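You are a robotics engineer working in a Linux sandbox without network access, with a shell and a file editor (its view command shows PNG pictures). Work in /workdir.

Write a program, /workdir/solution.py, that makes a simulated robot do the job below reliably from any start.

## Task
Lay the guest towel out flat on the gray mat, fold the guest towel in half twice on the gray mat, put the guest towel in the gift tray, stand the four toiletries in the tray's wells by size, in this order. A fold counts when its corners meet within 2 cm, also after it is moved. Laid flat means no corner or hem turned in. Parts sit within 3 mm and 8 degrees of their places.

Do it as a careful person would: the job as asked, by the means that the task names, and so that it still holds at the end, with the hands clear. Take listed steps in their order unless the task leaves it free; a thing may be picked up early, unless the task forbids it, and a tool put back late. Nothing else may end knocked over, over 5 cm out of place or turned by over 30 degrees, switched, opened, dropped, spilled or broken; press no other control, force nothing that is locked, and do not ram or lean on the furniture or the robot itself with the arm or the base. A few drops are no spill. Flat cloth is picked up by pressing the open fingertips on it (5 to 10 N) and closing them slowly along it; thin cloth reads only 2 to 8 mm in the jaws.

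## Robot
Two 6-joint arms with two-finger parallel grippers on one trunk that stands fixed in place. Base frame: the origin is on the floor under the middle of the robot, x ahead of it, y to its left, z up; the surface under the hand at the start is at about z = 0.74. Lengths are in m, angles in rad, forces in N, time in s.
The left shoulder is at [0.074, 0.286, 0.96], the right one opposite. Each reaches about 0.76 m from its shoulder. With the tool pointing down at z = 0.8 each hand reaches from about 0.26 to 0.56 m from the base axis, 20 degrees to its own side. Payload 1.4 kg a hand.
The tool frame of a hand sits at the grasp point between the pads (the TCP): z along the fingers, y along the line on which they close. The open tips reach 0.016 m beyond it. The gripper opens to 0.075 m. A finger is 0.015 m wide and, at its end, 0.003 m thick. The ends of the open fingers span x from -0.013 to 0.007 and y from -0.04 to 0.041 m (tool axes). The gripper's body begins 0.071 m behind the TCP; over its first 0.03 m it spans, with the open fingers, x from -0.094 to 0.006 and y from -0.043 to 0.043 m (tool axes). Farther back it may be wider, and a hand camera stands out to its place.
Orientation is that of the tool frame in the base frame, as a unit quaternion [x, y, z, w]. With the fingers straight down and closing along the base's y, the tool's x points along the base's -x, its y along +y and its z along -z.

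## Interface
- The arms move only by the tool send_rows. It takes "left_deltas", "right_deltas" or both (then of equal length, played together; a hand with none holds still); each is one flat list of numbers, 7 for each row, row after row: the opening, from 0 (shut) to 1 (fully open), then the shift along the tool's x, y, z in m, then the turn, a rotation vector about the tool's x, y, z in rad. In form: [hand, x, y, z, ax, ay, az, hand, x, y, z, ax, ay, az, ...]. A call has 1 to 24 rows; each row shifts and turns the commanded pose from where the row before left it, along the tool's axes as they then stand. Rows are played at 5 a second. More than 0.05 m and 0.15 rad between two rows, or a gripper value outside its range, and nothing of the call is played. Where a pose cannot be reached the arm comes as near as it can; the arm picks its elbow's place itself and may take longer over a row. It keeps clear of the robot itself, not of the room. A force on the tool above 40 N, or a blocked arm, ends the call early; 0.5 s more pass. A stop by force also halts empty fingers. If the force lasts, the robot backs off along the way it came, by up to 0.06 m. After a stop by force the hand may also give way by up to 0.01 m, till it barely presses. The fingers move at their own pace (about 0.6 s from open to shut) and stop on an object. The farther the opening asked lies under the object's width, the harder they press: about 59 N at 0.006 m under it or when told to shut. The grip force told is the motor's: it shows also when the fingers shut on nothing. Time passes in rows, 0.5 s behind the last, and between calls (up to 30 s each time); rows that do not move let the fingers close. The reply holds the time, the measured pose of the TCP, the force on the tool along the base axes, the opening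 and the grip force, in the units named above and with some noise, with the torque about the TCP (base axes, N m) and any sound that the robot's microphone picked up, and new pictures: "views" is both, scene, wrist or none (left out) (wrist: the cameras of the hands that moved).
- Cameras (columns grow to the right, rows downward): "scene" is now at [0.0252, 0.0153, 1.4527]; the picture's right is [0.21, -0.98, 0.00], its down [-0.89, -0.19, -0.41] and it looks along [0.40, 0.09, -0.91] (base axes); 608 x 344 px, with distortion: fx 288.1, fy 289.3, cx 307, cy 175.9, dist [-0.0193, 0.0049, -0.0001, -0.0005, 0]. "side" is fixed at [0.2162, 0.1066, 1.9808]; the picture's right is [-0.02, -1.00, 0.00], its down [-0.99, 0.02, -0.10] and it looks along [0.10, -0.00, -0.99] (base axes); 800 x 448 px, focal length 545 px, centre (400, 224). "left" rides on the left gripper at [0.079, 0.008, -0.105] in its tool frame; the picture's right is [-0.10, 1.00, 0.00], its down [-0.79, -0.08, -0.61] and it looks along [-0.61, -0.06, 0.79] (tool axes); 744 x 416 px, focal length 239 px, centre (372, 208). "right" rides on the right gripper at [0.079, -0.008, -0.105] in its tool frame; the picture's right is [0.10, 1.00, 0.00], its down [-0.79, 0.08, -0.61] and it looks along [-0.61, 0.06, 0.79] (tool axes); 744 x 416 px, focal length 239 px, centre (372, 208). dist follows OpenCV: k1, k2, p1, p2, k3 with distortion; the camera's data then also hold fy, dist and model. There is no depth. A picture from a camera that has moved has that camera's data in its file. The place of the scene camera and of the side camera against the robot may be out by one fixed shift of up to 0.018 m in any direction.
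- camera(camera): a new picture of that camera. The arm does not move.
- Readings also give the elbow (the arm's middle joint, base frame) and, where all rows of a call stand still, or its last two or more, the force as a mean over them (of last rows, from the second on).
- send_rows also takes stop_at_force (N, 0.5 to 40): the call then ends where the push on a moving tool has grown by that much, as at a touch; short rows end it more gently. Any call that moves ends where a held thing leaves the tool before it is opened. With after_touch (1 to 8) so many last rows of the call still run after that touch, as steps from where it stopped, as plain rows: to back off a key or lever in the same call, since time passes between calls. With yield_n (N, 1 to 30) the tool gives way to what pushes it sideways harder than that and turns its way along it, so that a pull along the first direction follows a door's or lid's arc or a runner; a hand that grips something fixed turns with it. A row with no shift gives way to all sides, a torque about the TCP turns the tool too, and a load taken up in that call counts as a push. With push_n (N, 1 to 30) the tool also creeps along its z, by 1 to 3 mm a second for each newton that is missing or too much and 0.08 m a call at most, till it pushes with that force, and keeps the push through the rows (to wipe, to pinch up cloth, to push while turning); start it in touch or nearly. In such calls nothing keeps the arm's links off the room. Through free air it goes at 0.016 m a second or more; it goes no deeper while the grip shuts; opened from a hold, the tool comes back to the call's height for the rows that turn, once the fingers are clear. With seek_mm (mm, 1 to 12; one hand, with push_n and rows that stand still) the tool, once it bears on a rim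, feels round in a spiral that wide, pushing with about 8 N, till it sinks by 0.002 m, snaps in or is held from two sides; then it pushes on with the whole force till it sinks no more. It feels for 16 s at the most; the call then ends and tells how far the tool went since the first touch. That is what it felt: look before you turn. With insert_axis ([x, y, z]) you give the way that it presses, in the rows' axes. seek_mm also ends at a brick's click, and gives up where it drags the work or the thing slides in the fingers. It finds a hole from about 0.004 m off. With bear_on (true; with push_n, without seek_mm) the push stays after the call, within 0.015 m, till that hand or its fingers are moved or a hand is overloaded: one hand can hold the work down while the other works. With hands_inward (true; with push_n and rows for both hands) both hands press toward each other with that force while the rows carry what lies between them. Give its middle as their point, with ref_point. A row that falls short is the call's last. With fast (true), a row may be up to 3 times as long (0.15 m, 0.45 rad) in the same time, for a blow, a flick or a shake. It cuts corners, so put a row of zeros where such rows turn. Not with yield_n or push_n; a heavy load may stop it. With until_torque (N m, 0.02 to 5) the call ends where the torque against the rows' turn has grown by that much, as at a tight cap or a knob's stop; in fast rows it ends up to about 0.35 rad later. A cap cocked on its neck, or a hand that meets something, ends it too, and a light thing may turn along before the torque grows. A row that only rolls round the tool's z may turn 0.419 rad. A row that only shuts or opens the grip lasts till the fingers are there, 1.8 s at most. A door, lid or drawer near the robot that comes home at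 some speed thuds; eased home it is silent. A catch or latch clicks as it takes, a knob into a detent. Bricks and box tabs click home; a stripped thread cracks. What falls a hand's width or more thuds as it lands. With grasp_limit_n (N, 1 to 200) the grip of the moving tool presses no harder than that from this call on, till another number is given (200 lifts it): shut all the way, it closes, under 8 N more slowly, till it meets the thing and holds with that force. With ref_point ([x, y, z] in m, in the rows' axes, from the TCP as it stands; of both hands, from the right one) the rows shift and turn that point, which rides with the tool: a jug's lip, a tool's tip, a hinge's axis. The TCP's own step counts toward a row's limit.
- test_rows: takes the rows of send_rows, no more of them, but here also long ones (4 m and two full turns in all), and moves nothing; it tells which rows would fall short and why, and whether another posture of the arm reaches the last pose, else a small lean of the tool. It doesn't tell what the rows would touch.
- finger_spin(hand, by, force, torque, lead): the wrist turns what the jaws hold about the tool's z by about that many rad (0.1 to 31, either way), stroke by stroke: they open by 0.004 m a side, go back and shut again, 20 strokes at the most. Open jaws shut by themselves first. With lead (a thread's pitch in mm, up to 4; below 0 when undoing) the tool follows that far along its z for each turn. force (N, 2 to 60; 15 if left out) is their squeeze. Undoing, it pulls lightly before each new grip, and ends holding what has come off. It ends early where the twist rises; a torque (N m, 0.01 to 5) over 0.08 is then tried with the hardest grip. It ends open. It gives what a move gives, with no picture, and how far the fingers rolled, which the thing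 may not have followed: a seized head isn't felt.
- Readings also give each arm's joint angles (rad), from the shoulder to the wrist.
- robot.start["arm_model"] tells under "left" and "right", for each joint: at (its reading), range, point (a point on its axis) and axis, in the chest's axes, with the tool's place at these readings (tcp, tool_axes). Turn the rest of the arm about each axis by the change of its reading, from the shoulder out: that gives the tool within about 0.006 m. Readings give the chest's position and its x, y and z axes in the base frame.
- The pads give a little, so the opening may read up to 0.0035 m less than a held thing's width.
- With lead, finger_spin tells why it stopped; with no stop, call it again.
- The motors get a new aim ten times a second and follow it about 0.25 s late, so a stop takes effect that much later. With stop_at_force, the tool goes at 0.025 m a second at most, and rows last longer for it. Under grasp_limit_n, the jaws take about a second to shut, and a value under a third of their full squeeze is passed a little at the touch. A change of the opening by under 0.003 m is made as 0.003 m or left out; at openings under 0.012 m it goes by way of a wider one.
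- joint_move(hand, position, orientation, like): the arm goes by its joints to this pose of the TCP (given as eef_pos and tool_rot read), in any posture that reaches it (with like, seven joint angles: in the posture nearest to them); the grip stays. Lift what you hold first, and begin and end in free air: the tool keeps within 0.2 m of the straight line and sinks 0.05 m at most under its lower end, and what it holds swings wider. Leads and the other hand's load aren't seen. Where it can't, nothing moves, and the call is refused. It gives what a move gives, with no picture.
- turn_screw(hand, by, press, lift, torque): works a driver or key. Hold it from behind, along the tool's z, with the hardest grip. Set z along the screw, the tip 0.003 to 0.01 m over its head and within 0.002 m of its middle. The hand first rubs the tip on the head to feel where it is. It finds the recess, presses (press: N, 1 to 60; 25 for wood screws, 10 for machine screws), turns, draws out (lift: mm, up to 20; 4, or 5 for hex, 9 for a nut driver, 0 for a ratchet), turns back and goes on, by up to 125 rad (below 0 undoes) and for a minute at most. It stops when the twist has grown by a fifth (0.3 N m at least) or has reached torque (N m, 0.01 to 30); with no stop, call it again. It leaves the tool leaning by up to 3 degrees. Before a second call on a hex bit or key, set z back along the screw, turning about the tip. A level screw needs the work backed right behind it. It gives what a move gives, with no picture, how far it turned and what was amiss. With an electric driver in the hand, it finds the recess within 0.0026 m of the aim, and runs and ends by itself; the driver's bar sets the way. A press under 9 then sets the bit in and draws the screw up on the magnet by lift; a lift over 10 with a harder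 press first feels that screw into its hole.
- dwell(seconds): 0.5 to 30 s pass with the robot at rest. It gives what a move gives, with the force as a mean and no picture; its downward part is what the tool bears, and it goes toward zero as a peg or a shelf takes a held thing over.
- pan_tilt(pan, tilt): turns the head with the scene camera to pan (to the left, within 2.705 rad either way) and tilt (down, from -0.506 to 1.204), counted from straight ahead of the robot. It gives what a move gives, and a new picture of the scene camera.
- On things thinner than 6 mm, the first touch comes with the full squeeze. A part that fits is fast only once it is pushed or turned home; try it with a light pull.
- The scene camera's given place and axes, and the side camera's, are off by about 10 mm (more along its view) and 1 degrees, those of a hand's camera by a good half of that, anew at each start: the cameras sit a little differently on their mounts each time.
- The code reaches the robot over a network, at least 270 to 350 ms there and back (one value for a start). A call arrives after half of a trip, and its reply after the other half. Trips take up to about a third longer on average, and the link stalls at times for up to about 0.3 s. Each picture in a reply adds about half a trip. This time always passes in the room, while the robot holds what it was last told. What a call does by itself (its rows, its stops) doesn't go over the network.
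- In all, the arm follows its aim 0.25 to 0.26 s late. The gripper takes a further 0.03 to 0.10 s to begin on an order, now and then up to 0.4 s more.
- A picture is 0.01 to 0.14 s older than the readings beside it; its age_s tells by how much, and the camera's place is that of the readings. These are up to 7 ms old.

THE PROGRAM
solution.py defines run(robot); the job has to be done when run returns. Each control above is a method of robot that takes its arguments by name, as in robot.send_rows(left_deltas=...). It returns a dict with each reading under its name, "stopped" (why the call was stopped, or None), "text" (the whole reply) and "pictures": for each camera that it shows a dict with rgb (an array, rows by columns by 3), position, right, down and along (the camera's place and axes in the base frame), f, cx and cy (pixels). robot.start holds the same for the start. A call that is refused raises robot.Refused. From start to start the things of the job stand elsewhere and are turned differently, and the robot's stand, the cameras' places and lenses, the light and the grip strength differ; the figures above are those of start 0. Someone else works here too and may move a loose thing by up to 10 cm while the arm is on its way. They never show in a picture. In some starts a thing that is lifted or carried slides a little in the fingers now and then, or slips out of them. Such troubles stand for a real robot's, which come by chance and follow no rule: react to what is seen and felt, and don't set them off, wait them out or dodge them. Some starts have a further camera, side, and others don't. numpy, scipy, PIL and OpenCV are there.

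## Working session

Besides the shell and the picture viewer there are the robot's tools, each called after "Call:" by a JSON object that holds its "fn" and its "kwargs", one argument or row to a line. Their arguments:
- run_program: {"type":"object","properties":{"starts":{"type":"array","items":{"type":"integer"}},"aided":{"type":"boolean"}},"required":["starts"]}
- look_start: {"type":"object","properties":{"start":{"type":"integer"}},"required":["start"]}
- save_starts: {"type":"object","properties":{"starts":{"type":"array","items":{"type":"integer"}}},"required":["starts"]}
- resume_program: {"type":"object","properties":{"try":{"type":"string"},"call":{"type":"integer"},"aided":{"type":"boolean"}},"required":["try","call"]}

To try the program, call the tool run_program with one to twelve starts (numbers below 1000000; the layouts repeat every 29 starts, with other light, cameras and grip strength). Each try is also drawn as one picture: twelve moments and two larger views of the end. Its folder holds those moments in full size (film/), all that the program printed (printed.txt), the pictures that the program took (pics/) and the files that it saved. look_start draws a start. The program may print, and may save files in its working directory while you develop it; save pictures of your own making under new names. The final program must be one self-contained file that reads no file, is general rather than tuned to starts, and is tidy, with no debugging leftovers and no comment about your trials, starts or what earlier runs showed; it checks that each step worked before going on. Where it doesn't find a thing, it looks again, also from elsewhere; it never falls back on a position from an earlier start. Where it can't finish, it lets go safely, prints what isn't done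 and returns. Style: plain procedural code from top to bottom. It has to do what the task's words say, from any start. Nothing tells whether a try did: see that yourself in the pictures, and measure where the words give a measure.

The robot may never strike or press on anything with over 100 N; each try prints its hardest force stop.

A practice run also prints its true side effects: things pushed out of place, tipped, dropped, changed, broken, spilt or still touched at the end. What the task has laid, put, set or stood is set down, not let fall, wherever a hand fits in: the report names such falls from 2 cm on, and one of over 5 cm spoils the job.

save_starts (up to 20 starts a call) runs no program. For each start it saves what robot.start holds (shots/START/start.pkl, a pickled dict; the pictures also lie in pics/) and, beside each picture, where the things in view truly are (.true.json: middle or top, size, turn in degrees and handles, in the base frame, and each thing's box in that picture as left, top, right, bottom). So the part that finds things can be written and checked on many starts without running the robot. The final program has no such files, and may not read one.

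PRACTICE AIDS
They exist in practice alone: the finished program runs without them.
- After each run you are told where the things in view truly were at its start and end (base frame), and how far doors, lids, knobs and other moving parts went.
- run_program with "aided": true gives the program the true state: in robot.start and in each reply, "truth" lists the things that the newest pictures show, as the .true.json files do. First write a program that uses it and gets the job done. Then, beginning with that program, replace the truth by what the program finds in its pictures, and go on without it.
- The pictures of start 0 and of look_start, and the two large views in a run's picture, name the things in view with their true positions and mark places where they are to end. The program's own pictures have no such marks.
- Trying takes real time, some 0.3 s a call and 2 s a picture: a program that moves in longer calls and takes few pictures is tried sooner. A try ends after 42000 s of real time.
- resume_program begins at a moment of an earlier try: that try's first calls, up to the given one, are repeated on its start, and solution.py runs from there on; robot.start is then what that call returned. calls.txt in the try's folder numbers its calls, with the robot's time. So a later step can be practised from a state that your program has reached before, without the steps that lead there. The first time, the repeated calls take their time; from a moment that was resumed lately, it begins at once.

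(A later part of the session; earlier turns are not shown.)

```bash
cd /workdir; ls runs tools
```

```text
runs:
003_start0
004_start0
004_start29
004_start58
005_start0
005_start1
005_start15
005_start25
005_start29
005_start36
005_start38
005_start58
005_start65
005_start67
005_start7
005_start9
006_start0
006_start100
006_start117
006_start151
006_start189
006_start219
006_start257
006_start269
006_start31
006_start312
006_start329
006_start62
007_start0
007_start29
008_start0
008_start100
008_start117
008_start151
008_start189
008_start219
008_start257
008_start269
008_start31
008_start312
008_start329
008_start62
009_start0
010_start0
011_start0
012_start0
013_start0
014_start0
015_start123
015_start166
015_start180
015_start215
015_start235
015_start277
015_start314
015_start338
015_start348
015_start44
015_start60
015_start97
016_start132
016_start163
016_start194
016_start224
016_start256
016_start288
016_start296
016_start3
016_start327
016_start34
016_start68
016_start99
017_start106
017_start11
017_start138
017_start171
017_start198
017_start213
017_start253
017_start284
017_start318
017_start345
017_start43
017_start75
018_start108
018_start121
018_start173
018_start176
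018_start22
018_start220
018_start240
018_start273
018_start294
018_start339
018_start53
018_start71
019_start111
019_start118
019_start149
019_start191
019_start209
019_start241
019_start275
019_start309
019_start341
019_start369
019_start41
019_start86
020_start33
020_start42
020_start50
021_start59
021_start88
021_start91
022_start126
022_start13
022_start30
022_start4
022_start47
022_start49
022_start54
022_start57
022_start70
022_start73
022_start79
022_start83
023_start102
023_start112
023_start115
023_start120
023_start128
023_start129
023_start137
023_start141
023_start146
023_start39
023_start76
023_start78

tools:
build.sh
env.py
f1.py
f2.py
f3.py
fake.py
fake_resume.py
hz.py
injaw.py
kin.py
lay.py
lg.py
lib0.py
montage.py
ov.py
pinches.py
plan.py
pool.py
summ.py
undef.py
viz.py
wr.py
wt.py
```

```bash
cd /workdir && cat tools/f1.py tools/f2.py; python tools/f1.py 019; python tools/f2.py 019 fold1,fold2,moved; python tools/summ.py 019
```

```text
# fold-1 table: lower/upper corner positions (cm, relative to the lower corner at the 2nd hover) at each tag
import sys,re,glob,os,numpy as np
np.set_printoptions(precision=1,suppress=True,linewidth=200)
for d in sorted(glob.glob(f'/workdir/runs/{sys.argv[1]}_start*'),key=lambda s:int(s.split('start')[-1])):
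    L=open(d+'/log.txt').read().split('FLAT')
    if len(L)<2 or 'fold1' not in L[1]: continue
    tags=[];far={};turn=[]
    for l in L[1].split('\n'):
        m=re.match(r'\[(\d+)\] ([\w ]+?) TOWEL (\[\[.*\]\]) open',l)
        if m: tags.append((m.group(2),np.array(eval(m.group(3)))*100))
        if re.match(r'\[\d+\] set',l): turn.append(re.findall(r'\[([^\]]*)\]',l)[1:])
        if m and m.group(2)=='fold1': break
    hov=[c for t,c in tags if t=='hover'][-1]; low=np.argsort(hov[:,2])[:2]; up=np.argsort(hov[:,2])[2:]
    for k,name in enumerate(('R','L')):
        lo=low[np.argsort(hov[low,1])[k]]; u=up[np.argsort(hov[up,1])[k]]; o=hov[lo,:2]
        s=' '.join('%s(%+.1f,%+.1f)'%(t[:4],*(c[lo,:2]-o)) for t,c in tags)
        print(d.split('start')[-1],name,o,s,'| top',' '.join('(%+.1f,%+.1f)'%(*(c[u,:2]-o),) for t,c in tags[-3:]),'gap',(tags[-1][1][u]-tags[-1][1][lo]),np.array(turn[k][2].split(),float).round(2).tolist())
# corners (bottom..top) relative to their mean: (along toward open end, across toward corner side, height) cm
import sys,re,glob,os,numpy as np,pickle
sys.path.insert(0,'/workdir/tools')
from env import trace,things
for d in sorted(glob.glob(f'/workdir/runs/{sys.argv[1]}_start*'),key=lambda s:int(s.split('start')[-1])):
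    tr=trace(os.path.basename(d)); n=0; order=None; how=''; L=open(d+'/log.txt').read()
    if 'fold2 TOWEL' not in L: continue
    print(d.split('start')[-1],'middle' if 'lifted2' in L else 'end',re.search(r"'from2': [\d.]+",L).group(0), 'real',re.findall(r'real=(\d+)',L)[-1])
    for l in L.split('\n'):
        if l.startswith('  #'): n=int(l.split()[0][1:])
        if ' into ' in l: how=l.split()[2]
        m=re.match(r'\[(\d+)\] ([\w ]+?) TOWEL (\[\[.*\]\]) open ([\d.]+) top ([\d.]+)',l)
        if not m: continue
        c=np.array(eval(m.group(3)))*100; t=m.group(2)
        if t=='fold1':
            y=np.argsort(c[:,1]); R=y[:2][np.argsort(c[y[:2],2])]; Lf=y[2:][np.argsort(c[y[2:],2])]
            order=[R[1],R[0],Lf[0],Lf[1]] if 'lifted2' in L else [Lf[0],Lf[1],R[1],R[0]]
        if t in sys.argv[2].split(',') and order is not None:
            a=np.array([0,1.]); b=np.array([1.,0])
            if t=='moved':
                mid=np.array(things(tr[n]['reply'])['guest towel']['centre'][:2])*100; v=c[:,:2].mean(0)-mid; th=np.arctan2(v[1],v[0])+0.6; a=np.array([np.cos(th),np.sin(th)]); b=np.array([a[1],-a[0]])
            r=c[order]-[*c[:,:2].mean(0),74.13]
            print('  ',t[:6],how,' '.join('(%+.1f %+.1f %.1f)'%(q[:2]@a,q[:2]@b,q[2]) for q in r),'top',m.group(5))
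86 R [41.1 20.9] hove(+0.0,+0.0) hove(+0.0,+0.0) over(+2.2,+0.8) pinn(+2.6,+0.8) open(+2.3,+1.5) fold(+2.3,+2.0) | top (-4.5,+0.3) (-4.3,+0.9) (+1.1,+1.9) gap [-1.2 -0.1  1.1] [-4.7, 0.55, 0.0]
86 L [40.5 58.4] hove(+0.0,+0.0) hove(+0.0,+0.0) over(+1.4,+0.5) pinn(+1.4,+0.5) open(+0.7,+1.3) fold(+1.0,+1.8) | top (-4.5,+0.4) (-4.2,+0.0) (+1.0,+0.8) gap [ 0.  -1.   0.6] [-4.7, 0.0, 0.0]
111 R [40.3 23. ] hove(+0.1,-0.1) hove(+0.0,+0.0) over(+0.5,+0.4) pinn(+0.8,+0.8) open(+0.4,+1.0) fold(+0.4,+1.0) | top (-4.9,+1.4) (+2.4,+2.9) (+2.4,+2.9) gap [2.  1.9 1.4] [1.56, 0.65, 0.0]
111 L [39.9 60.7] hove(-0.3,-0.2) hove(+0.0,+0.0) over(+0.8,+0.1) pinn(+0.9,+0.1) open(+0.5,+1.0) fold(+0.7,+1.0) | top (-4.5,+1.0) (-0.6,+2.4) (-0.2,+2.5) gap [-0.9  1.5  1. ] [1.56, 0.0, 0.0]
118 R [42.1 14.8] hove(+0.0,+0.0) hove(+0.0,+0.0) over(+0.3,+0.0) pinn(+0.3,+0.0) open(+0.4,+0.2) fold(+0.4,+0.2) | top (-4.3,-0.4) (+0.7,+0.3) (+0.7,+0.3) gap [0.3 0.1 0.7] [-4.68, 0.35, 0.0]
118 L [39.2 52.3] hove(+0.0,+0.0) hove(+0.0,+0.0) over(+0.0,-0.1) pinn(+0.0,-0.1) open(-0.4,+0.2) fold(-0.3,+0.3) | top (-4.5,-1.5) (-0.6,-0.3) (-0.4,-0.3) gap [-0.1 -0.6  1.5] [-4.68, 0.0, 0.0]
149 R [42.1 18. ] hove(+0.0,+0.0) hove(+0.0,+0.0) over(+0.0,+0.2) pinn(+0.0,+0.2) open(+0.1,+0.3) fold(+0.1,+0.3) | top (-4.4,+1.1) (+0.2,+0.7) (+0.2,+0.7) gap [0.1 0.4 1.7] [-4.68, 0.45, 0.0]
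149 L [40.7 55.6] hove(+0.0,+0.0) hove(+0.0,+0.0) over(+0.1,-0.1) pinn(+0.0,-0.1) open(-0.3,+0.2) fold(-0.2,+0.2) | top (-4.8,-1.0) (-0.7,-0.4) (-0.5,-0.3) gap [-0.3 -0.5  1.7] [-4.68, 0.0, 0.0]
191 R [43.4  9.4] hove(+0.0,+0.0) hove(+0.0,+0.0) over(+0.5,+0.4) pinn(+0.5,+0.5) open(+0.5,+1.0) fold(+0.5,+1.0) | top (-4.9,+0.8) (-0.2,+3.9) (+3.1,+2.6) gap [2.6 1.6 0.1] [1.54, 0.2, 0.0]
191 L [45.9 46.9] hove(-0.3,-0.1) hove(+0.0,+0.0) over(+0.4,+0.1) pinn(+0.4,+0.1) open(+0.5,+1.0) fold(+0.5,+1.0) | top (-4.9,+0.8) (+0.1,+1.8) (+0.2,+1.8) gap [-0.3  0.8  0.5] [1.54, 0.0, 0.0]
209 R [43.2 11. ] hove(+0.0,+0.0) hove(+0.0,+0.0) over(+1.6,+1.2) pinn(+1.7,+1.3) open(+0.9,+1.2) fold(+0.9,+1.2) | top (-4.3,+0.4) (-0.2,+0.0) (-0.2,+0.0) gap [-1.1 -1.2  1.6] [1.57, 0.25, 0.0]
209 L [42.8 48.5] hove(+0.0,+0.0) hove(+0.0,+0.0) over(+2.6,-0.3) pinn(+2.8,-0.4) open(+3.2,+0.1) fold(+3.2,+0.1) | top (-4.4,-0.6) (+0.9,-2.0) (+3.7,-0.2) gap [ 0.5 -0.3  1.2] [1.57, 0.0, 0.0]
275 R [40.6 17.4] hove(+0.4,-0.5) hove(+0.0,+0.0) over(+1.4,+1.2) pinn(+1.4,+1.3) open(+0.6,+1.6) fold(+0.6,+1.6) | top (-4.6,+0.6) (-0.3,+1.3) (-0.3,+1.3) gap [-0.9 -0.3  1.4] [1.57, 0.4, 0.0]
275 L [40.6 54.8] hove(-0.8,-0.6) hove(+0.0,+0.0) over(+2.2,+0.1) pinn(+2.3,+0.1) open(+1.9,+0.9) fold(+1.9,+0.9) | top (-4.5,+0.4) (-2.0,-0.8) (-0.6,+1.4) gap [-2.5  0.5  1.5] [1.57, 0.0, 0.0]
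309 R [44.7 13.7] hove(+0.0,+0.0) hove(+0.0,+0.0) over(+0.2,+0.3) pinn(+0.8,+0.8) open(+0.6,+1.4) fold(+0.5,+1.5) | top (-4.5,-0.3) (+1.6,+1.9) (+1.5,+1.9) gap [1.  0.4 0.6] [-4.67, 0.35, 0.0]
309 L [43.2 51.2] hove(+0.0,+0.0) hove(+0.0,+0.0) over(+2.7,-1.0) pinn(+2.9,-0.9) open(+2.5,+0.3) fold(+2.9,+0.5) | top (-4.6,-1.1) (-1.5,+0.0) (-0.5,+0.4) gap [-3.4 -0.1  3.2] [-4.67, 0.0, 0.0]
341 R [41.7 10.2] hove(+0.0,+0.0) hove(+0.0,+0.0) over(-0.3,-0.1) pinn(-0.5,-0.1) open(-0.5,+0.2) fold(-0.6,+0.2) | top (-4.6,+0.0) (+0.2,+0.1) (+0.0,+0.1) gap [ 0.6 -0.1  2.1] [-4.7, 0.15, 0.0]
341 L [40.  47.4] hove(+0.0,+0.0) hove(+0.0,+0.0) over(+3.1,-0.4) pinn(+3.2,-0.5) open(+3.6,-0.3) fold(+3.6,-0.3) | top (-4.6,-0.7) (+1.1,-2.1) (+3.3,-0.4) gap [-0.3 -0.1  1.2] [-4.7, 0.0, 0.0]
369 R [43.3 21.3] hove(+0.0,+0.0) hove(+0.0,+0.0) over(+0.3,+0.2) pinn(+0.6,+0.8) open(+1.3,+0.6) fold(+1.2,+0.6) | top (-4.9,+0.4) (-4.7,+1.2) (-5.1,+1.2) gap [-6.3  0.6  1.3] [-4.69, 0.65, 0.0]
369 L [43.6 58.6] hove(+0.0,+0.0) hove(+0.0,+0.0) over(+2.3,-0.1) pinn(+2.4,-0.3) open(+2.2,+0.3) fold(+2.3,+0.3) | top (-4.3,+0.3) (-4.8,+0.9) (-6.2,+1.1) gap [-8.5  0.8  1.6] [-4.69, 0.0, 0.0]
86 middle 'from2': 0.045 real 2856
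   fold1  (-18.5 +0.0 1.3) (-18.4 +1.2 0.2) (+18.9 -0.6 0.3) (+17.9 -0.6 0.9) top 0.763
   fold2  (-1.1 -1.2 0.2) (+0.6 -0.1 0.2) (+1.2 -0.2 0.7) (-0.7 +1.6 1.3) top 0.779
   moved crease (-1.6 +0.9 0.2) (+0.2 +1.3 0.4) (+1.8 -2.7 1.4) (-0.4 +0.5 1.3) top 0.776
   moved clamp (-3.8 +0.8 1.7) (+0.7 +0.6 3.5) (+1.9 -1.9 2.4) (+1.1 +0.5 5.9) top 0.806
111 end 'from2': 0.05 real 2922
   fold1  (+18.0 -0.3 0.6) (+19.5 -1.2 1.6) (-17.8 +1.8 1.6) (-19.7 -0.2 0.2) top 0.763
   fold2  (-1.6 +1.8 0.2) (-0.1 +0.9 1.0) (+1.9 -0.5 1.0) (-0.3 -2.0 1.7) top 0.776
   moved nip (-1.8 +1.3 1.7) (-0.2 +0.7 1.8) (+1.6 -0.8 1.7) (+0.5 -1.3 4.3) top 0.799
118 middle 'from2': 0.06 real 2939
   fold1  (-18.6 +2.0 0.9) (-18.7 +1.8 0.2) (+18.9 -1.9 0.3) (+18.3 -1.9 1.8) top 0.765
   fold2  (-2.3 +2.0 0.2) (-0.5 +0.6 0.5) (+1.3 -1.6 0.3) (+1.6 -0.9 1.3) top 0.775
   moved clamp (-1.2 +0.8 1.7) (+2.2 +0.4 3.5) (+2.7 -1.8 3.5) (-3.6 +0.6 4.5) top 0.816
149 middle 'from2': 0.045 real 2713
   fold1  (-18.3 +1.0 1.9) (-18.7 +0.9 0.2) (+18.8 -0.8 0.5) (+18.3 -1.1 2.2) top 0.763
   fold2  (-2.5 +1.8 0.2) (+0.9 -1.1 0.3) (+2.0 -0.3 0.7) (-0.4 -0.3 3.0) top 0.781
   moved nip (+0.0 +1.2 2.1) (-2.5 -0.3 1.7) (+0.5 -0.5 1.7) (+2.0 -0.4 5.2) top 0.809
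191 end 'from2': 0.05 real 2849
   fold1  (+18.1 +0.7 0.2) (+18.9 +0.4 0.7) (-17.8 +0.8 0.3) (-19.4 -1.8 0.2) top 0.76
   fold2  (-0.8 +0.9 0.2) (+0.1 +0.8 0.6) (+0.9 +0.4 1.6) (-0.3 -2.1 3.5) top 0.785
   moved crease (-0.7 +1.4 0.3) (+0.2 +0.1 0.8) (+1.2 -0.2 1.6) (-0.7 -1.2 2.7) top 0.787
   moved clamp (-0.5 +0.7 2.8) (+1.2 +0.2 4.3) (+0.9 +0.1 5.3) (-1.5 -1.0 5.7) top 0.805
209 middle 'from2': 0.06 real 2818
   fold1  (-19.0 -1.9 1.8) (-17.8 -0.8 0.2) (+18.6 +1.1 0.2) (+18.3 +1.6 1.4) top 0.762
   fold2  (-4.1 +1.8 0.2) (+0.8 -0.8 0.2) (+1.7 -0.7 0.7) (+1.5 -0.3 1.9) top 0.773
   moved nip (-0.4 -1.0 1.7) (-0.3 +1.0 3.0) (+0.5 +0.2 3.5) (+0.3 -0.2 4.7) top 0.808
275 end 'from2': 0.05 real 3049
   fold1  (+18.3 +1.5 0.3) (+18.8 -1.0 1.8) (-18.7 -0.7 1.6) (-18.4 +0.2 0.2) top 0.763
   fold2  (-0.1 +1.4 0.3) (+0.3 -0.5 0.9) (+1.0 -0.9 1.4) (-1.2 +0.1 2.3) top 0.783
   moved nip (-1.2 +1.0 0.4) (+0.9 -0.9 0.7) (+1.1 -0.9 1.2) (-0.8 +0.8 1.8) top 0.781
   moved clamp (-1.6 -1.9 1.7) (+1.0 -0.7 1.7) (+0.9 +0.3 2.0) (-0.2 +2.4 4.5) top 0.796
309 middle 'from2': 0.06 real 2531
   fold1  (-17.9 +1.2 0.8) (-18.3 +0.2 0.2) (+18.2 +1.1 0.3) (+18.1 -2.4 3.5) top 0.776
   fold2  (-2.2 +2.8 0.2) (+2.4 -1.0 0.2) (-0.2 -0.2 0.8) (+0.1 -1.6 1.8) top 0.781
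   moved crease (-2.3 +3.7 0.3) (+3.3 -2.3 0.2) (-0.1 -0.9 1.2) (-1.0 -0.6 2.1) top 0.779
341 middle 'from2': 0.045 real 3060
   fold1  (-18.4 -0.7 2.3) (-18.3 -1.3 0.2) (+18.4 +1.2 0.3) (+18.3 +0.9 1.5) top 0.764
   fold2  (-2.5 +1.9 0.2) (+0.0 -0.7 0.3) (+1.0 -0.7 0.7) (+1.6 -0.6 1.5) top 0.775
   moved nip (-1.0 +2.3 2.6) (-1.0 -0.5 1.7) (+0.4 -1.0 1.7) (+1.5 -0.8 1.7) top 0.797
369 end 'from2': 0.05 real 2748
   fold1  (+18.1 +4.4 0.2) (+18.9 -4.1 1.8) (-18.2 -3.3 1.5) (-18.9 +3.0 0.2) top 0.769
   fold2  (+1.8 +3.5 0.2) (+1.9 -5.6 2.0) (-0.6 -2.0 1.9) (-3.1 +4.0 1.0) top 0.787
41 v1 L31 l5.2 L60 (B-) (-A) (B-) (-A) l2.6 L55 (--) r4.1 l0.0 l3.2 h1:31 L85 (-B) (CB) (A-) (-C) l3.8 L47 (BC) r4.9 l5.2 h1:21 L80
86 v2 L31 l5.1 L64 (-A) (--) (B-) (-A) l4.6 L63 (CB) r3.4 l5.3 h1:36 L99 FLAT r3.6 l4.0 F1 1.0 1.2 l8.9 fold2 2.9/3.1 l8.9 moved 5.0/5.2 l13.9 moved 6.3/6.5
111 v3 L31 l3.4 L64 (BC) (-A) (-A) (C-) l2.9 L73 (CB) r4.3 l4.8 h1:33 L97 (CB) r4.6 l2.9 h1:37 L100 FLAT r8.3 l6.1 F1 1.7 2.8 l6.9 fold2 4.2/4.3 l16.8 moved 4.0/4.3
118 v4 L31 l4.8 L74 (BC) r4.5 l5.1 h1:27 L87 (BC) r4.8 l5.1 h1:37 L100 FLAT r5.4 l4.8 F1 0.3 0.6 l8.6 fold2 5.1/5.1 l11.5 moved 6.8/6.8
149 v5 L31 l4.6 L68 (BC) r2.9 l5.1 h1:22 L86 (BC) r4.6 l3.2 h1:38 L100 FLAT r4.5 l8.0 F1 0.4 0.6 l8.3 fold2 5.0/5.0 l40.6 moved 4.5/5.7
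191 v6 L31 l2.7 L67 (BC) r5.1 l0.0 l2.3 h1:36 L100 FLAT r7.0 l6.6 F1 0.9 3.1 l7.4 fold2 3.0/4.5 l10.9 moved 2.6/3.5 l9.7 FORCE#135 moved 2.9/3.5
209 v7 L31 l5.5 L64 (BC) r4.1 l5.3 h1:21 L87 (BC) r6.1 l3.8 h1:33 L100 FLAT r7.4 l10.0 F1 0.6 1.6 l7.7 fold2 6.3/6.3 l15.4 moved 2.0/3.2
241 v8 L31 l4.8 L71 (BC) r5.5 l5.1 h1:20 L76 (BC) r5.7 l5.6 h1:21 L77 (BC) r7.5 l3.9 h1:22 L87
275 v9 L31 l5.4 L66 (BC) r2.9 l5.4 h1:22 L83 (BC) r5.0 l4.0 h1:37 L100 FLAT r6.5 l4.0 F1 0.9 2.5 l9.0 fold2 2.5/2.8 l15.1 moved 2.9/3.0 l10.4 moved 4.5/5.3
309 v10 L31 l4.9 L75 (BC) r6.1 l5.3 h1:20 L84 (BC) r3.0 l6.1 h1:33 L100 FLAT r4.2 l6.8 F1 1.1 3.4 l8.0 fold2 5.9/5.9 l9.5 moved 8.2/8.2
341 v11 L31 l3.9 L63 (BC) r5.3 MISS L63 (BC) r4.1 l5.3 h1:30 L85 (BC) r5.1 l6.2 h1:36 L98 FLAT r7.6 l6.2 F1 0.3 0.6 l9.4 fold2 4.8/5.0 l40.3 moved 4.0/4.1
369 v0 L31 l3.4 L55 (BC) (AC) r5.4 l4.4 h1:19 L39 (AC) r4.2 l4.0 h1:19 L44 (CB) r4.8 l3.0 h1:37 L99 FLAT r4.8 l8.2 F1 6.3 8.5 l12.2 fold2 10.8/10.9
```

```bash
cd /workdir && cat tmp/w1.py tmp/w2.py; cat tools/fake.py tools/env.py; grep -vE '^  #' runs/019_start86/log.txt | cut -c1-260 | tail -60
```

```text
import sys,re
sys.path.insert(0,'/workdir/tools')
from env import *
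load_src('a_base','b_move','c_see','d_survey','e_tray','f_hand','g_towel',g=globals())
def span(view,tip,ahead,inner):
    rim,shown=outline(view,tip,0.13,0.0015)
    a,b=((rim[shown]-tip)@np.column_stack([ahead,inner])).T
    band=(b>0.0)&(b<0.04)
    far,near=a[band&(a>0)],a[band&(a<0)]
    return (np.median(far) if len(far)>3 else np.nan),(np.median(near) if len(near)>3 else np.nan),len(far),len(near)
for run in sorted(glob.glob('/workdir/runs/01[89]_start*')):
    L=open(run+'/log.txt').read()
    if 'fold1' not in L: continue
    run=os.path.basename(run); tr=trace(run); n=0; on=False; marks=[]
    for l in L.split('\n'):
        if l.startswith('  #'): n=int(l.split()[0][1:])
        on|='FLAT' in l
        m=re.match(r'\[(\d+)\] (\w+) TOWEL (\[\[.*\]\]) open',l)
        if m and on:
            marks.append((m.group(2),n,np.array(eval(m.group(3)))))
            if m.group(2)=='fold1': break
    hov=marks[1][2]; low=np.argsort(hov[:,2])[:2]; up=np.argsort(hov[:,2])[2:]; fin=marks[-1][2]
    for k,h in enumerate(('right','left')):
        lo=low[np.argsort(hov[low,1])[k]]; u=up[np.argsort(hov[up,1])[k]]; s=''
        for tag,n,c in marks[:-1]:
            if tag=='opened': n+=1
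            e=tr[n]; state.update({a:b for a,b in e['st'].items() if b is not None})
            v=seen(h,full_reply(run,e)); p,R=v['tool']; tip=(p+R[:,2]*TIP)[:2]
            al=unit(c[low[np.argsort(hov[low,1])[1]],:2]-c[low[np.argsort(hov[low,1])[0]],:2]); ahead=-left_of(al)
            f,nr,a,b=span(v,tip+ahead*(0.01 if tag!='opened' else -0.02),ahead,-SIDE[h]*al); s+=' %s %.1f(%.1f)'%(tag[:4],(f-nr)*100,f*100+1)
        print(run[:3],run[9:].ljust(4),h[0],s,'gap',np.round((fin[u]-fin[lo])*100,1))
import sys,re
sys.path.insert(0,'/workdir/tools')
from env import *
load_src('a_base','b_move','c_see','d_survey','e_tray','f_hand','g_towel',g=globals())
for run in sorted(glob.glob('/workdir/runs/01[89]_start*')):
    L=open(run+'/log.txt').read()
    if 'fold2 TOWEL' not in L or 'lifted2' in L: continue
    run=os.path.basename(run); tr=trace(run); n=0; on=False; marks=[]
    for l in L.split('\n'):
        if l.startswith('  #'): n=int(l.split()[0][1:])
        on|='fold1 TOWEL' in l
        m=re.match(r'\[(\d+)\] (\w+) TOWEL (\[\[.*\]\]) open',l)
        if m and on:
            marks.append((m.group(2),n,np.array(eval(m.group(3)))))
            if m.group(2)=='fold2': break
    c=marks[0][2]; y=np.argsort(c[:,1]); R=y[:2][np.argsort(c[y[:2],2])]; Lf=y[2:][np.argsort(c[y[2:],2])]; order=[Lf[0],Lf[1],R[1],R[0]]
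    al=unit(c[Lf,:2].mean(0)-c[R,:2].mean(0)); out=-left_of(al); s=''; F=np.column_stack([al,out]); c0=c[Lf,:2].mean(0)
    for tag,n,c in marks[1:-1]:
        if tag not in('hover2','over'): continue
        e=tr[n]; state.update({a:b for a,b in e['st'].items() if b is not None})
        v=seen('left',full_reply(run,e)); p,R=v['tool']; tip3=p+R[:,2]*TIP; tip=tip3[:2]
        rim,shown=outline(v,tip,0.2,0.0015); a,b=((rim[shown]-tip)@F).T; w=[]
        for lo,hi in((0.0,0.03),(-0.05,-0.02)):
            band=(b>lo)&(b<hi); w.append((np.median(a[band&(a>0)]),np.median(a[band&(a<0)])))
        s+=' %s h%.1f far%.1f W %.1f/%.1f side %.1f drag %s'%(tag[:4],(tip3[2]-MAT_TOP)*100,w[1][0]*100,(w[0][0]-w[0][1])*100,(w[1][0]-w[1][1])*100,((c[Lf,:2].mean(0)-tip)@out)*100,np.round((c[Lf,:2].mean(0)-c0)@F*100,1))
    f=marks[-1][2][order,:2]
    print(run[:3],run[9:].ljust(4),s,'| 3-2',np.round((f[2]-f[1])@F*100,1),'t-b',np.round((f[3]-f[0])@F*100,1))
# offline smoke test: flat-shaded pictures, perfect arms, towel follows a script
import sys,pickle,numpy as np,os,json,importlib.util,cv2,copy,time
sys.path.insert(0,'/workdir/tools')
import viz
from scipy.spatial.transform import Rotation as Rot
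class Fake:
    class Refused(Exception): pass
    def __init__(s,n,mod):
        s.start=pickle.load(open(f'/workdir/shots/{n%29}/start.pkl','rb')); s.m=mod; s.T=viz.truth(n)
        s.start['truth']=list(s.T.values()); s.r=dict(s.start); s.k=0; s.mount={}; s.releases=0; s.held=False; s.shut=False
        for h in('left','right'):
            p,R=s.pose(s.start,h); q=s.start['pictures'][h]; s.mount[h]=R.T@(np.array(q['position'])-p),R.T@np.column_stack([q['right'],q['down'],q['along']])
        s.head=dict(s.start['pictures']['scene']); s.mat=np.array(s.T['gray mat_top']['top'][:2])
    def pose(s,r,h): return np.array(r[h+'_eef_pos']),Rot.from_quat(r[h+'_tool_rot']).as_matrix()
    def towel(s):
        k=s.releases-1; m=s.m; f=lambda P:m.from_frame(np.array(P),m.state['place'])
        if k<0:
            e=pickle.load(open('/workdir/tmp/rims.pkl','rb'))[0]; o=s.mat-[0.371,0.19]; return e[4][:,:2]+o,e[2][::3]+o
        if k==0: P=f([[0.06,0.15],[0.06,-0.18],[0.3,-0.06],[0.31,0.15]]); return P[[3,0,1,2]],P
        if k==1 and s.held and s.r['left_eef_pos'][2]>0.79 and s.r['right_eef_pos'][2]>0.79 and s.r['left_grip_width']<0.01 and s.r['right_grip_width']<0.01: P=f([[0.02,0.188],[0.02,-0.188],[0.155,-0.188],[0.155,0.188]])
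        elif k==1: P=f([[0,0.188],[0,-0.188],[0.258,-0.188],[0.258,0.188]])
        elif k==2: P=f([[0.02,0.188],[0.02,-0.188],[0.15,-0.188],[0.15,0.188]])
        else: P=f([[0.025,0.188],[0.025,0.005],[0.155,0.005],[0.155,0.188]])
        return P,P
    def render(s,name,r):
        q=dict(s.head if name=='scene' else s.start['pictures'][name])
        if name!='scene':
            p,R=s.pose(r,name); cp,cR=s.mount[name]; A=R@cR; q.update(position=p+R@cp,right=A[:,0],down=A[:,1],along=A[:,2])
        q={k:(np.array(v) if isinstance(v,list) else v) for k,v in q.items()}
        if q.get('dist') is None: q.pop('dist',None)
        im=np.zeros_like(q['rgb']); im[:]=(200,155,105)
        def poly(P,col):
            P=np.concatenate([np.linspace(a,b,20) for a,b in zip(P,np.roll(P,-1,0))]); uv=viz.proj(q,P)-0.5; uv=np.clip(uv[np.isfinite(uv).all(1)],-9000,9000)
            if len(uv)>2: cv2.fillPoly(im,[np.round(uv*16).astype(np.int32)],col,cv2.LINE_AA,4)
        poly(viz.rect(s.mat,[0.4,0.9],0,0.7413)[::30],(150,150,150))
        b=s.T['black prep board']; poly(viz.rect(b['centre'],b['size'],b['yaw'],0.75)[::30],(70,70,72))
        b=s.T['gift tray']; poly(viz.rect(b['centre'],b['size'],b['yaw'],0.774)[::30],(105,80,70))
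        P=s.towel()[1]; poly(np.c_[P,np.full(len(P),0.745)],(160,135,200))
        if name!='scene':
            for side in(1,-1):
                uv=viz.proj(q,p+s.m.finger_points(r[name+'_grip_width']+0.002,side)@R.T)-0.5; cv2.fillConvexPoly(im,cv2.convexHull(np.round(uv).astype(np.int32)),(35,35,35))
        q['rgb']=im; return q
    def done(s,r,cams):
        r['pictures']={c:s.render(c,r) for c in cams}; t=copy.deepcopy(s.start['truth'])
        for x in t:
            if x['name']=='guest towel': x['own_corners']=np.c_[s.towel()[0],np.full(4,0.743)].tolist(); x['lies_open']=1.0 if s.releases==2 else 0.4
        r['truth']=t; s.r=r; return r
    def pan_tilt(s,pan,tilt):
        a=np.array([np.cos(pan)*np.cos(tilt),np.sin(pan)*np.cos(tilt),-np.sin(tilt)]); r=np.array([np.sin(pan),-np.cos(pan),0])
        s.head.update(along=a,right=r,down=np.cross(a,r)); return s.done(dict(s.r),['scene'])
    def camera(s,camera): return s.done(dict(s.r),[camera])
    def send_rows(s,**k):
        r=dict(s.r); lim=3 if k.get('fast') else 1; s.k+=1; hs=[h for h in('left','right') if h+'_deltas' in k]; r['stopped']=None; r['text']=''
        for h in hs:
            p,R=s.pose(r,h)
            rows=np.array(k[h+'_deltas']).reshape(-1,7); assert 1<=len(rows)<=24
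            bad=9;room=9
            for row in rows:
                assert np.linalg.norm(row[1:4])<=0.05*lim+1e-9 and np.linalg.norm(row[4:])<=0.15*lim+1e-9
                p=p+R@row[1:4];R=R@Rot.from_rotvec(row[4:]).as_matrix()
                bad=min(bad,s.m.reach_margin(h,p,R)); room=min(room,s.m.clearance(p+s.m.hand_points(h,row[0]*0.075)@R.T).min())
            if bad<0 or room<0: print('  call',s.k,h,'margin',round(float(bad),3),'room',round(float(room),3),p.round(3),s.m.joint_angles(h,p,R)[0].round(1))
            if 'push_n' in k: p=p+R[:,2]*(0.7445-p[2]-0.016*R[2,2])/R[2,2]; s.held=True
            r[h+'_eef_pos']=p.tolist();r[h+'_tool_rot']=Rot.from_matrix(R).as_quat().tolist();r[h+'_grip_width']=max(0.005,row[0]*0.075)
        if s.held and 'push_n' not in k and row[0]>0.1 and all(r[h+'_grip_width']>0.01 for h in('left','right')) and s.shut: s.held=False; s.releases+=1
        s.shut=any(r[h+'_grip_width']<0.01 for h in('left','right'))
        r['time_s']+=len(rows)*0.2+0.9
        return s.done(r,{'wrist':hs,'scene':['scene'],'both':hs+['scene']}.get(k.get('views'),[]))
for n in map(int,sys.argv[1:]):
    d=f'/workdir/tmp/fake_start{n}'; os.system(f'rm -rf {d}; mkdir -p {d}/pics'); os.chdir(d); t0=time.time()
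    sp=importlib.util.spec_from_file_location('sol','/workdir/solution.py');m=importlib.util.module_from_spec(sp);sp.loader.exec_module(m)
    f=Fake(n,m); m.run(f); print(n,'ok sim',round(f.r['time_s']),'calls',f.k,'real',round(time.time()-t0)); sys.stdout.flush(); os.system('grep -E "${PAT:-MISS}" log.txt | grep -v TOWEL')
import sys,os,glob,pickle,json,numpy as np
sys.path.insert(0,'/workdir/tools')
from PIL import Image
from montage import montage
import viz
def load_src(*names,g=None):
    for n in names: exec(compile(open(f'/workdir/src/{n}.py').read(),n,'exec'),g)
def trace(run):
    out=[]
    with open(f'/workdir/runs/{run}/trace.pkl','rb') as f:
        while True:
            try: out.append(pickle.load(f))
            except EOFError: break
    return out
def full_reply(run,e):
    r=dict(e['reply']); r['pictures']={c:dict(p) for c,p in r['pictures'].items()}
    for c in list(r['pictures']):
        f=[x for x in e['files'] if x.endswith(f'_{c}.png')]
        if f: r['pictures'][c]['rgb']=np.array(Image.open(f'/workdir/runs/{run}/pics/{f[-1]}').convert('RGB')); r['pictures'][c]['file']=f[-1]
        else: del r['pictures'][c]
    return r
def things(reply):
    t=reply.get('truth') or []
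    return {th['name']+('_top' if 'top' in th else ''):th for th in (t if isinstance(t,list) else t['things'])}
np.set_printoptions(precision=4,suppress=True,linewidth=200)
def draw_edges(g,view,rows,window=3,im=None):
    import cv2
    im=view['rgb'].copy() if im is None else im
    px,n,off,w,inv=g['find_edges'](view,rows,window)
    for p,o,ww,i in zip(px,off,w,inv):
        if i>0: cv2.circle(im,tuple(p.round().astype(int)),1,(0,255,0) if ww>0.3 and abs(o)<1.5 else (255,255,0) if ww>0.3 else (255,0,0),-1)
    return im
[167] landing 0.040000000000000036
[167] far left [0.399  0.5758] [0.4048 0.5835] [0.405 0.584]
[167] landing 0.0
[169] hover TOWEL [[0.411, 0.209, 0.743], [0.344, 0.215, 0.801], [0.352, 0.586, 0.807], [0.405, 0.584, 0.745]] open 0.51 top 0.817 edges [0.089 0.371 0.082 0.375] diag [0.387 0.378]
[169] far right [0.408 0.212] [0.4083 0.2047] [0.411 0.209]
[169] landing 0.040000000000000036
[169] far left [0.4048 0.5835] [0.4044 0.5868] [0.405 0.584]
[169] landing 0.0
[176] over TOWEL [[0.433, 0.217, 0.743], [0.366, 0.211, 0.765], [0.358, 0.587, 0.774], [0.419, 0.589, 0.745]] open 0.52 top 0.78 edges [0.071 0.376 0.068 0.372] diag [0.379 0.382]
[176] set right [ 0.0033 -0.0004 -0.0036] [0.3581 0.2211] [-4.6997  0.55    0.    ]
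[176] set left [ 0.0024 -0.0014 -0.0017] [0.3546 0.5691] [-4.6997  0.      0.    ]
[178] pinned TOWEL [[0.437, 0.217, 0.743], [0.366, 0.212, 0.753], [0.36, 0.588, 0.769], [0.419, 0.589, 0.745]] open 0.52 top 0.769 edges [0.072 0.376 0.064 0.372] diag [0.38  0.381]
[181] opened TOWEL [[0.434, 0.224, 0.743], [0.368, 0.218, 0.762], [0.363, 0.584, 0.774], [0.412, 0.597, 0.745]] open 0.52 top 0.775 edges [0.069 0.366 0.058 0.374] diag [0.368 0.382]
[187] fold1 TOWEL [[0.434, 0.229, 0.743], [0.422, 0.228, 0.754], [0.415, 0.592, 0.75], [0.415, 0.602, 0.744]] open 0.52 top 0.763 edges [0.016 0.364 0.012 0.373] diag [0.364 0.374]
[187] uneven [0.9338 0.5647 0.517  0.4137 0.    ] [[0.2922 0.5996]
 [0.3054 0.2168]
 [0.4306 0.2256]
 [0.4148 0.5961]]
[190] drift left [0.001  0.0025] [0.0384 0.     0.    ] [0.3777 0.4091]
[197] down left [ 0.0018  0.0005 -0.0019] [ 0.0362  0.0053 -0.0009] [-0.2, -0.6, 12.0]
[200] closed left [-0.0002  0.0022 -0.0011] 0.0089 [4.6, 1.5, 11.3]
[200] fold2 0.0
[203] lifted2 TOWEL [[0.45, 0.403, 0.774], [0.424, 0.391, 0.779], [0.463, 0.432, 0.805], [0.45, 0.417, 0.775]] open 0.1 top 0.964 edges [0.029 0.062 0.036 0.014] diag [0.044 0.037]
[214] over TOWEL [[0.404, 0.485, 0.743], [0.392, 0.468, 0.743], [0.421, 0.474, 0.753], [0.403, 0.491, 0.748]] open 0.25 top 0.791 edges [0.021 0.031 0.025 0.008] diag [0.023 0.026]
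[214] set left [ 0.0011 -0.001   0.0004] [0.3616 0.3359] [0.0384 0.     0.    ]
[216] pinned TOWEL [[0.403, 0.485, 0.743], [0.392, 0.467, 0.743], [0.421, 0.471, 0.753], [0.403, 0.49, 0.748]] open 0.25 top 0.782 edges [0.021 0.031 0.027 0.007] diag [0.025 0.026]
[218] opened TOWEL [[0.402, 0.493, 0.743], [0.391, 0.476, 0.743], [0.42, 0.48, 0.753], [0.401, 0.499, 0.748]] open 0.26 top 0.779 edges [0.02  0.031 0.027 0.008] diag [0.024 0.026]
[224] fold2 TOWEL [[0.402, 0.493, 0.743], [0.391, 0.476, 0.743], [0.42, 0.48, 0.754], [0.401, 0.499, 0.748]] open 0.26 top 0.779 edges [0.02  0.031 0.028 0.008] diag [0.025 0.026]
[224] uneven [1.5397 1.2887 0.9798 0.6835 0.    ] [[0.3003 0.5104]
 [0.2765 0.3077]
 [0.4057 0.2931]
 [0.4183 0.4826]]
[224] into crease [(np.float64(0.0), array([-0.0927,  0.    ,  0.    ]), array([0.3467, 0.3601]))]
[227] drift left [0.0025 0.0015] [-0.0927  0.      0.    ] [0.3462 0.3552]
[234] down left [0.0029 0.0032 0.0005] [-0.0902  0.2022  0.008 ] [0.6, -1.8, 3.8]
[239] closed left [0.0027 0.0045 0.0003] 0.0089 [-3.6, 1.1, 4.8]
[242] lifted4 TOWEL [[0.422, 0.484, 0.796], [0.423, 0.47, 0.792], [0.428, 0.51, 0.835], [0.39, 0.514, 0.802]] open 0.09 top 0.998 edges [0.015 0.059 0.05  0.044] diag [0.047 0.056]
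[252] over TOWEL [[0.413, 0.489, 0.745], [0.41, 0.471, 0.743], [0.406, 0.484, 0.754], [0.373, 0.507, 0.754]] open 0.23 top 0.809 edges [0.018 0.017 0.04  0.045] diag [0.012 0.053]
[252] set left [ 0.001  -0.001  -0.0005] [0.3467 0.3601] [-0.0927  0.      0.    ]
[253] pinned TOWEL [[0.413, 0.486, 0.745], [0.41, 0.468, 0.743], [0.406, 0.48, 0.754], [0.374, 0.504, 0.755]] open 0.23 top 0.799 edges [0.018 0.017 0.04  0.044] diag [0.013 0.052]
[256] opened TOWEL [[0.415, 0.492, 0.745], [0.411, 0.474, 0.743], [0.407, 0.485, 0.754], [0.376, 0.51, 0.755]] open 0.26 top 0.779 edges [0.019 0.016 0.04  0.044] diag [0.014 0.052]
[261] moved TOWEL [[0.415, 0.492, 0.745], [0.411, 0.474, 0.743], [0.407, 0.486, 0.754], [0.376, 0.51, 0.755]] open 0.27 top 0.776 edges [0.019 0.017 0.039 0.044] diag [0.013 0.052]
[261] tray [[ 0.1313 -0.4444]
 [ 0.1314 -0.426 ]
 [ 0.1378 -0.4369]
 [ 0.1732 -0.4539]]
[261] into clamp [(np.float64(0.32), array([-0.2094,  0.35  ,  0.    ]), array([0.5113, 0.0435])), (np.float64(29.26), array([ 3.0322, -0.5   ,  0.45  ]), array([0.4605, 0.0017]))]
[265] drift left [ 0.001 -0.   ] [-0.0032  0.      0.    ] [0.3586 0.4267]
[270] down left [ 0.0014 -0.0004  0.0047] [ 0.001  -0.1816 -0.0124] [-2.0, -1.1, 9.2]
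[276] closed left [-0.001  -0.0052  0.0058] 0.0139 [0.7, 3.6, 2.5]
[279] lifted4 TOWEL [[0.404, 0.339, 0.951], [0.405, 0.324, 0.929], [0.414, 0.318, 0.981], [0.384, 0.326, 0.942]] open 0.1 top 1.001 edges [0.027 0.053 0.05  0.025] diag [0.038 0.025]
[292] over TOWEL [[0.545, 0.085, 0.79], [0.554, 0.057, 0.758], [0.541, 0.057, 0.825], [0.53, 0.073, 0.78]] open 0.21 top 0.829 edges [0.043 0.068 0.049 0.022] diag [0.045 0.036]
[292] set left [ 0.0011  0.0085 -0.002 ] [0.5113 0.0435] [-0.2094  0.35    0.    ]
[294] pinned TOWEL [[0.545, 0.09, 0.784], [0.554, 0.058, 0.758], [0.541, 0.064, 0.821], [0.53, 0.077, 0.775]] open 0.21 top 0.826 edges [0.042 0.065 0.049 0.022] diag [0.045 0.035]
[297] opened TOWEL [[0.553, 0.104, 0.777], [0.554, 0.059, 0.758], [0.548, 0.091, 0.812], [0.531, 0.116, 0.776]] open 0.24 top 0.813 edges [0.049 0.063 0.047 0.025] diag [0.038 0.064]
[302] moved TOWEL [[0.553, 0.105, 0.776], [0.554, 0.06, 0.758], [0.552, 0.109, 0.8], [0.528, 0.117, 0.765]] open 0.25 top 0.806 edges [0.048 0.065 0.043 0.03 ] diag [0.024 0.063]
[302] tray [[-0.0842 -0.0946]
 [-0.0945 -0.0508]
 [-0.0824 -0.0983]
 [-0.0572 -0.1011]]
```

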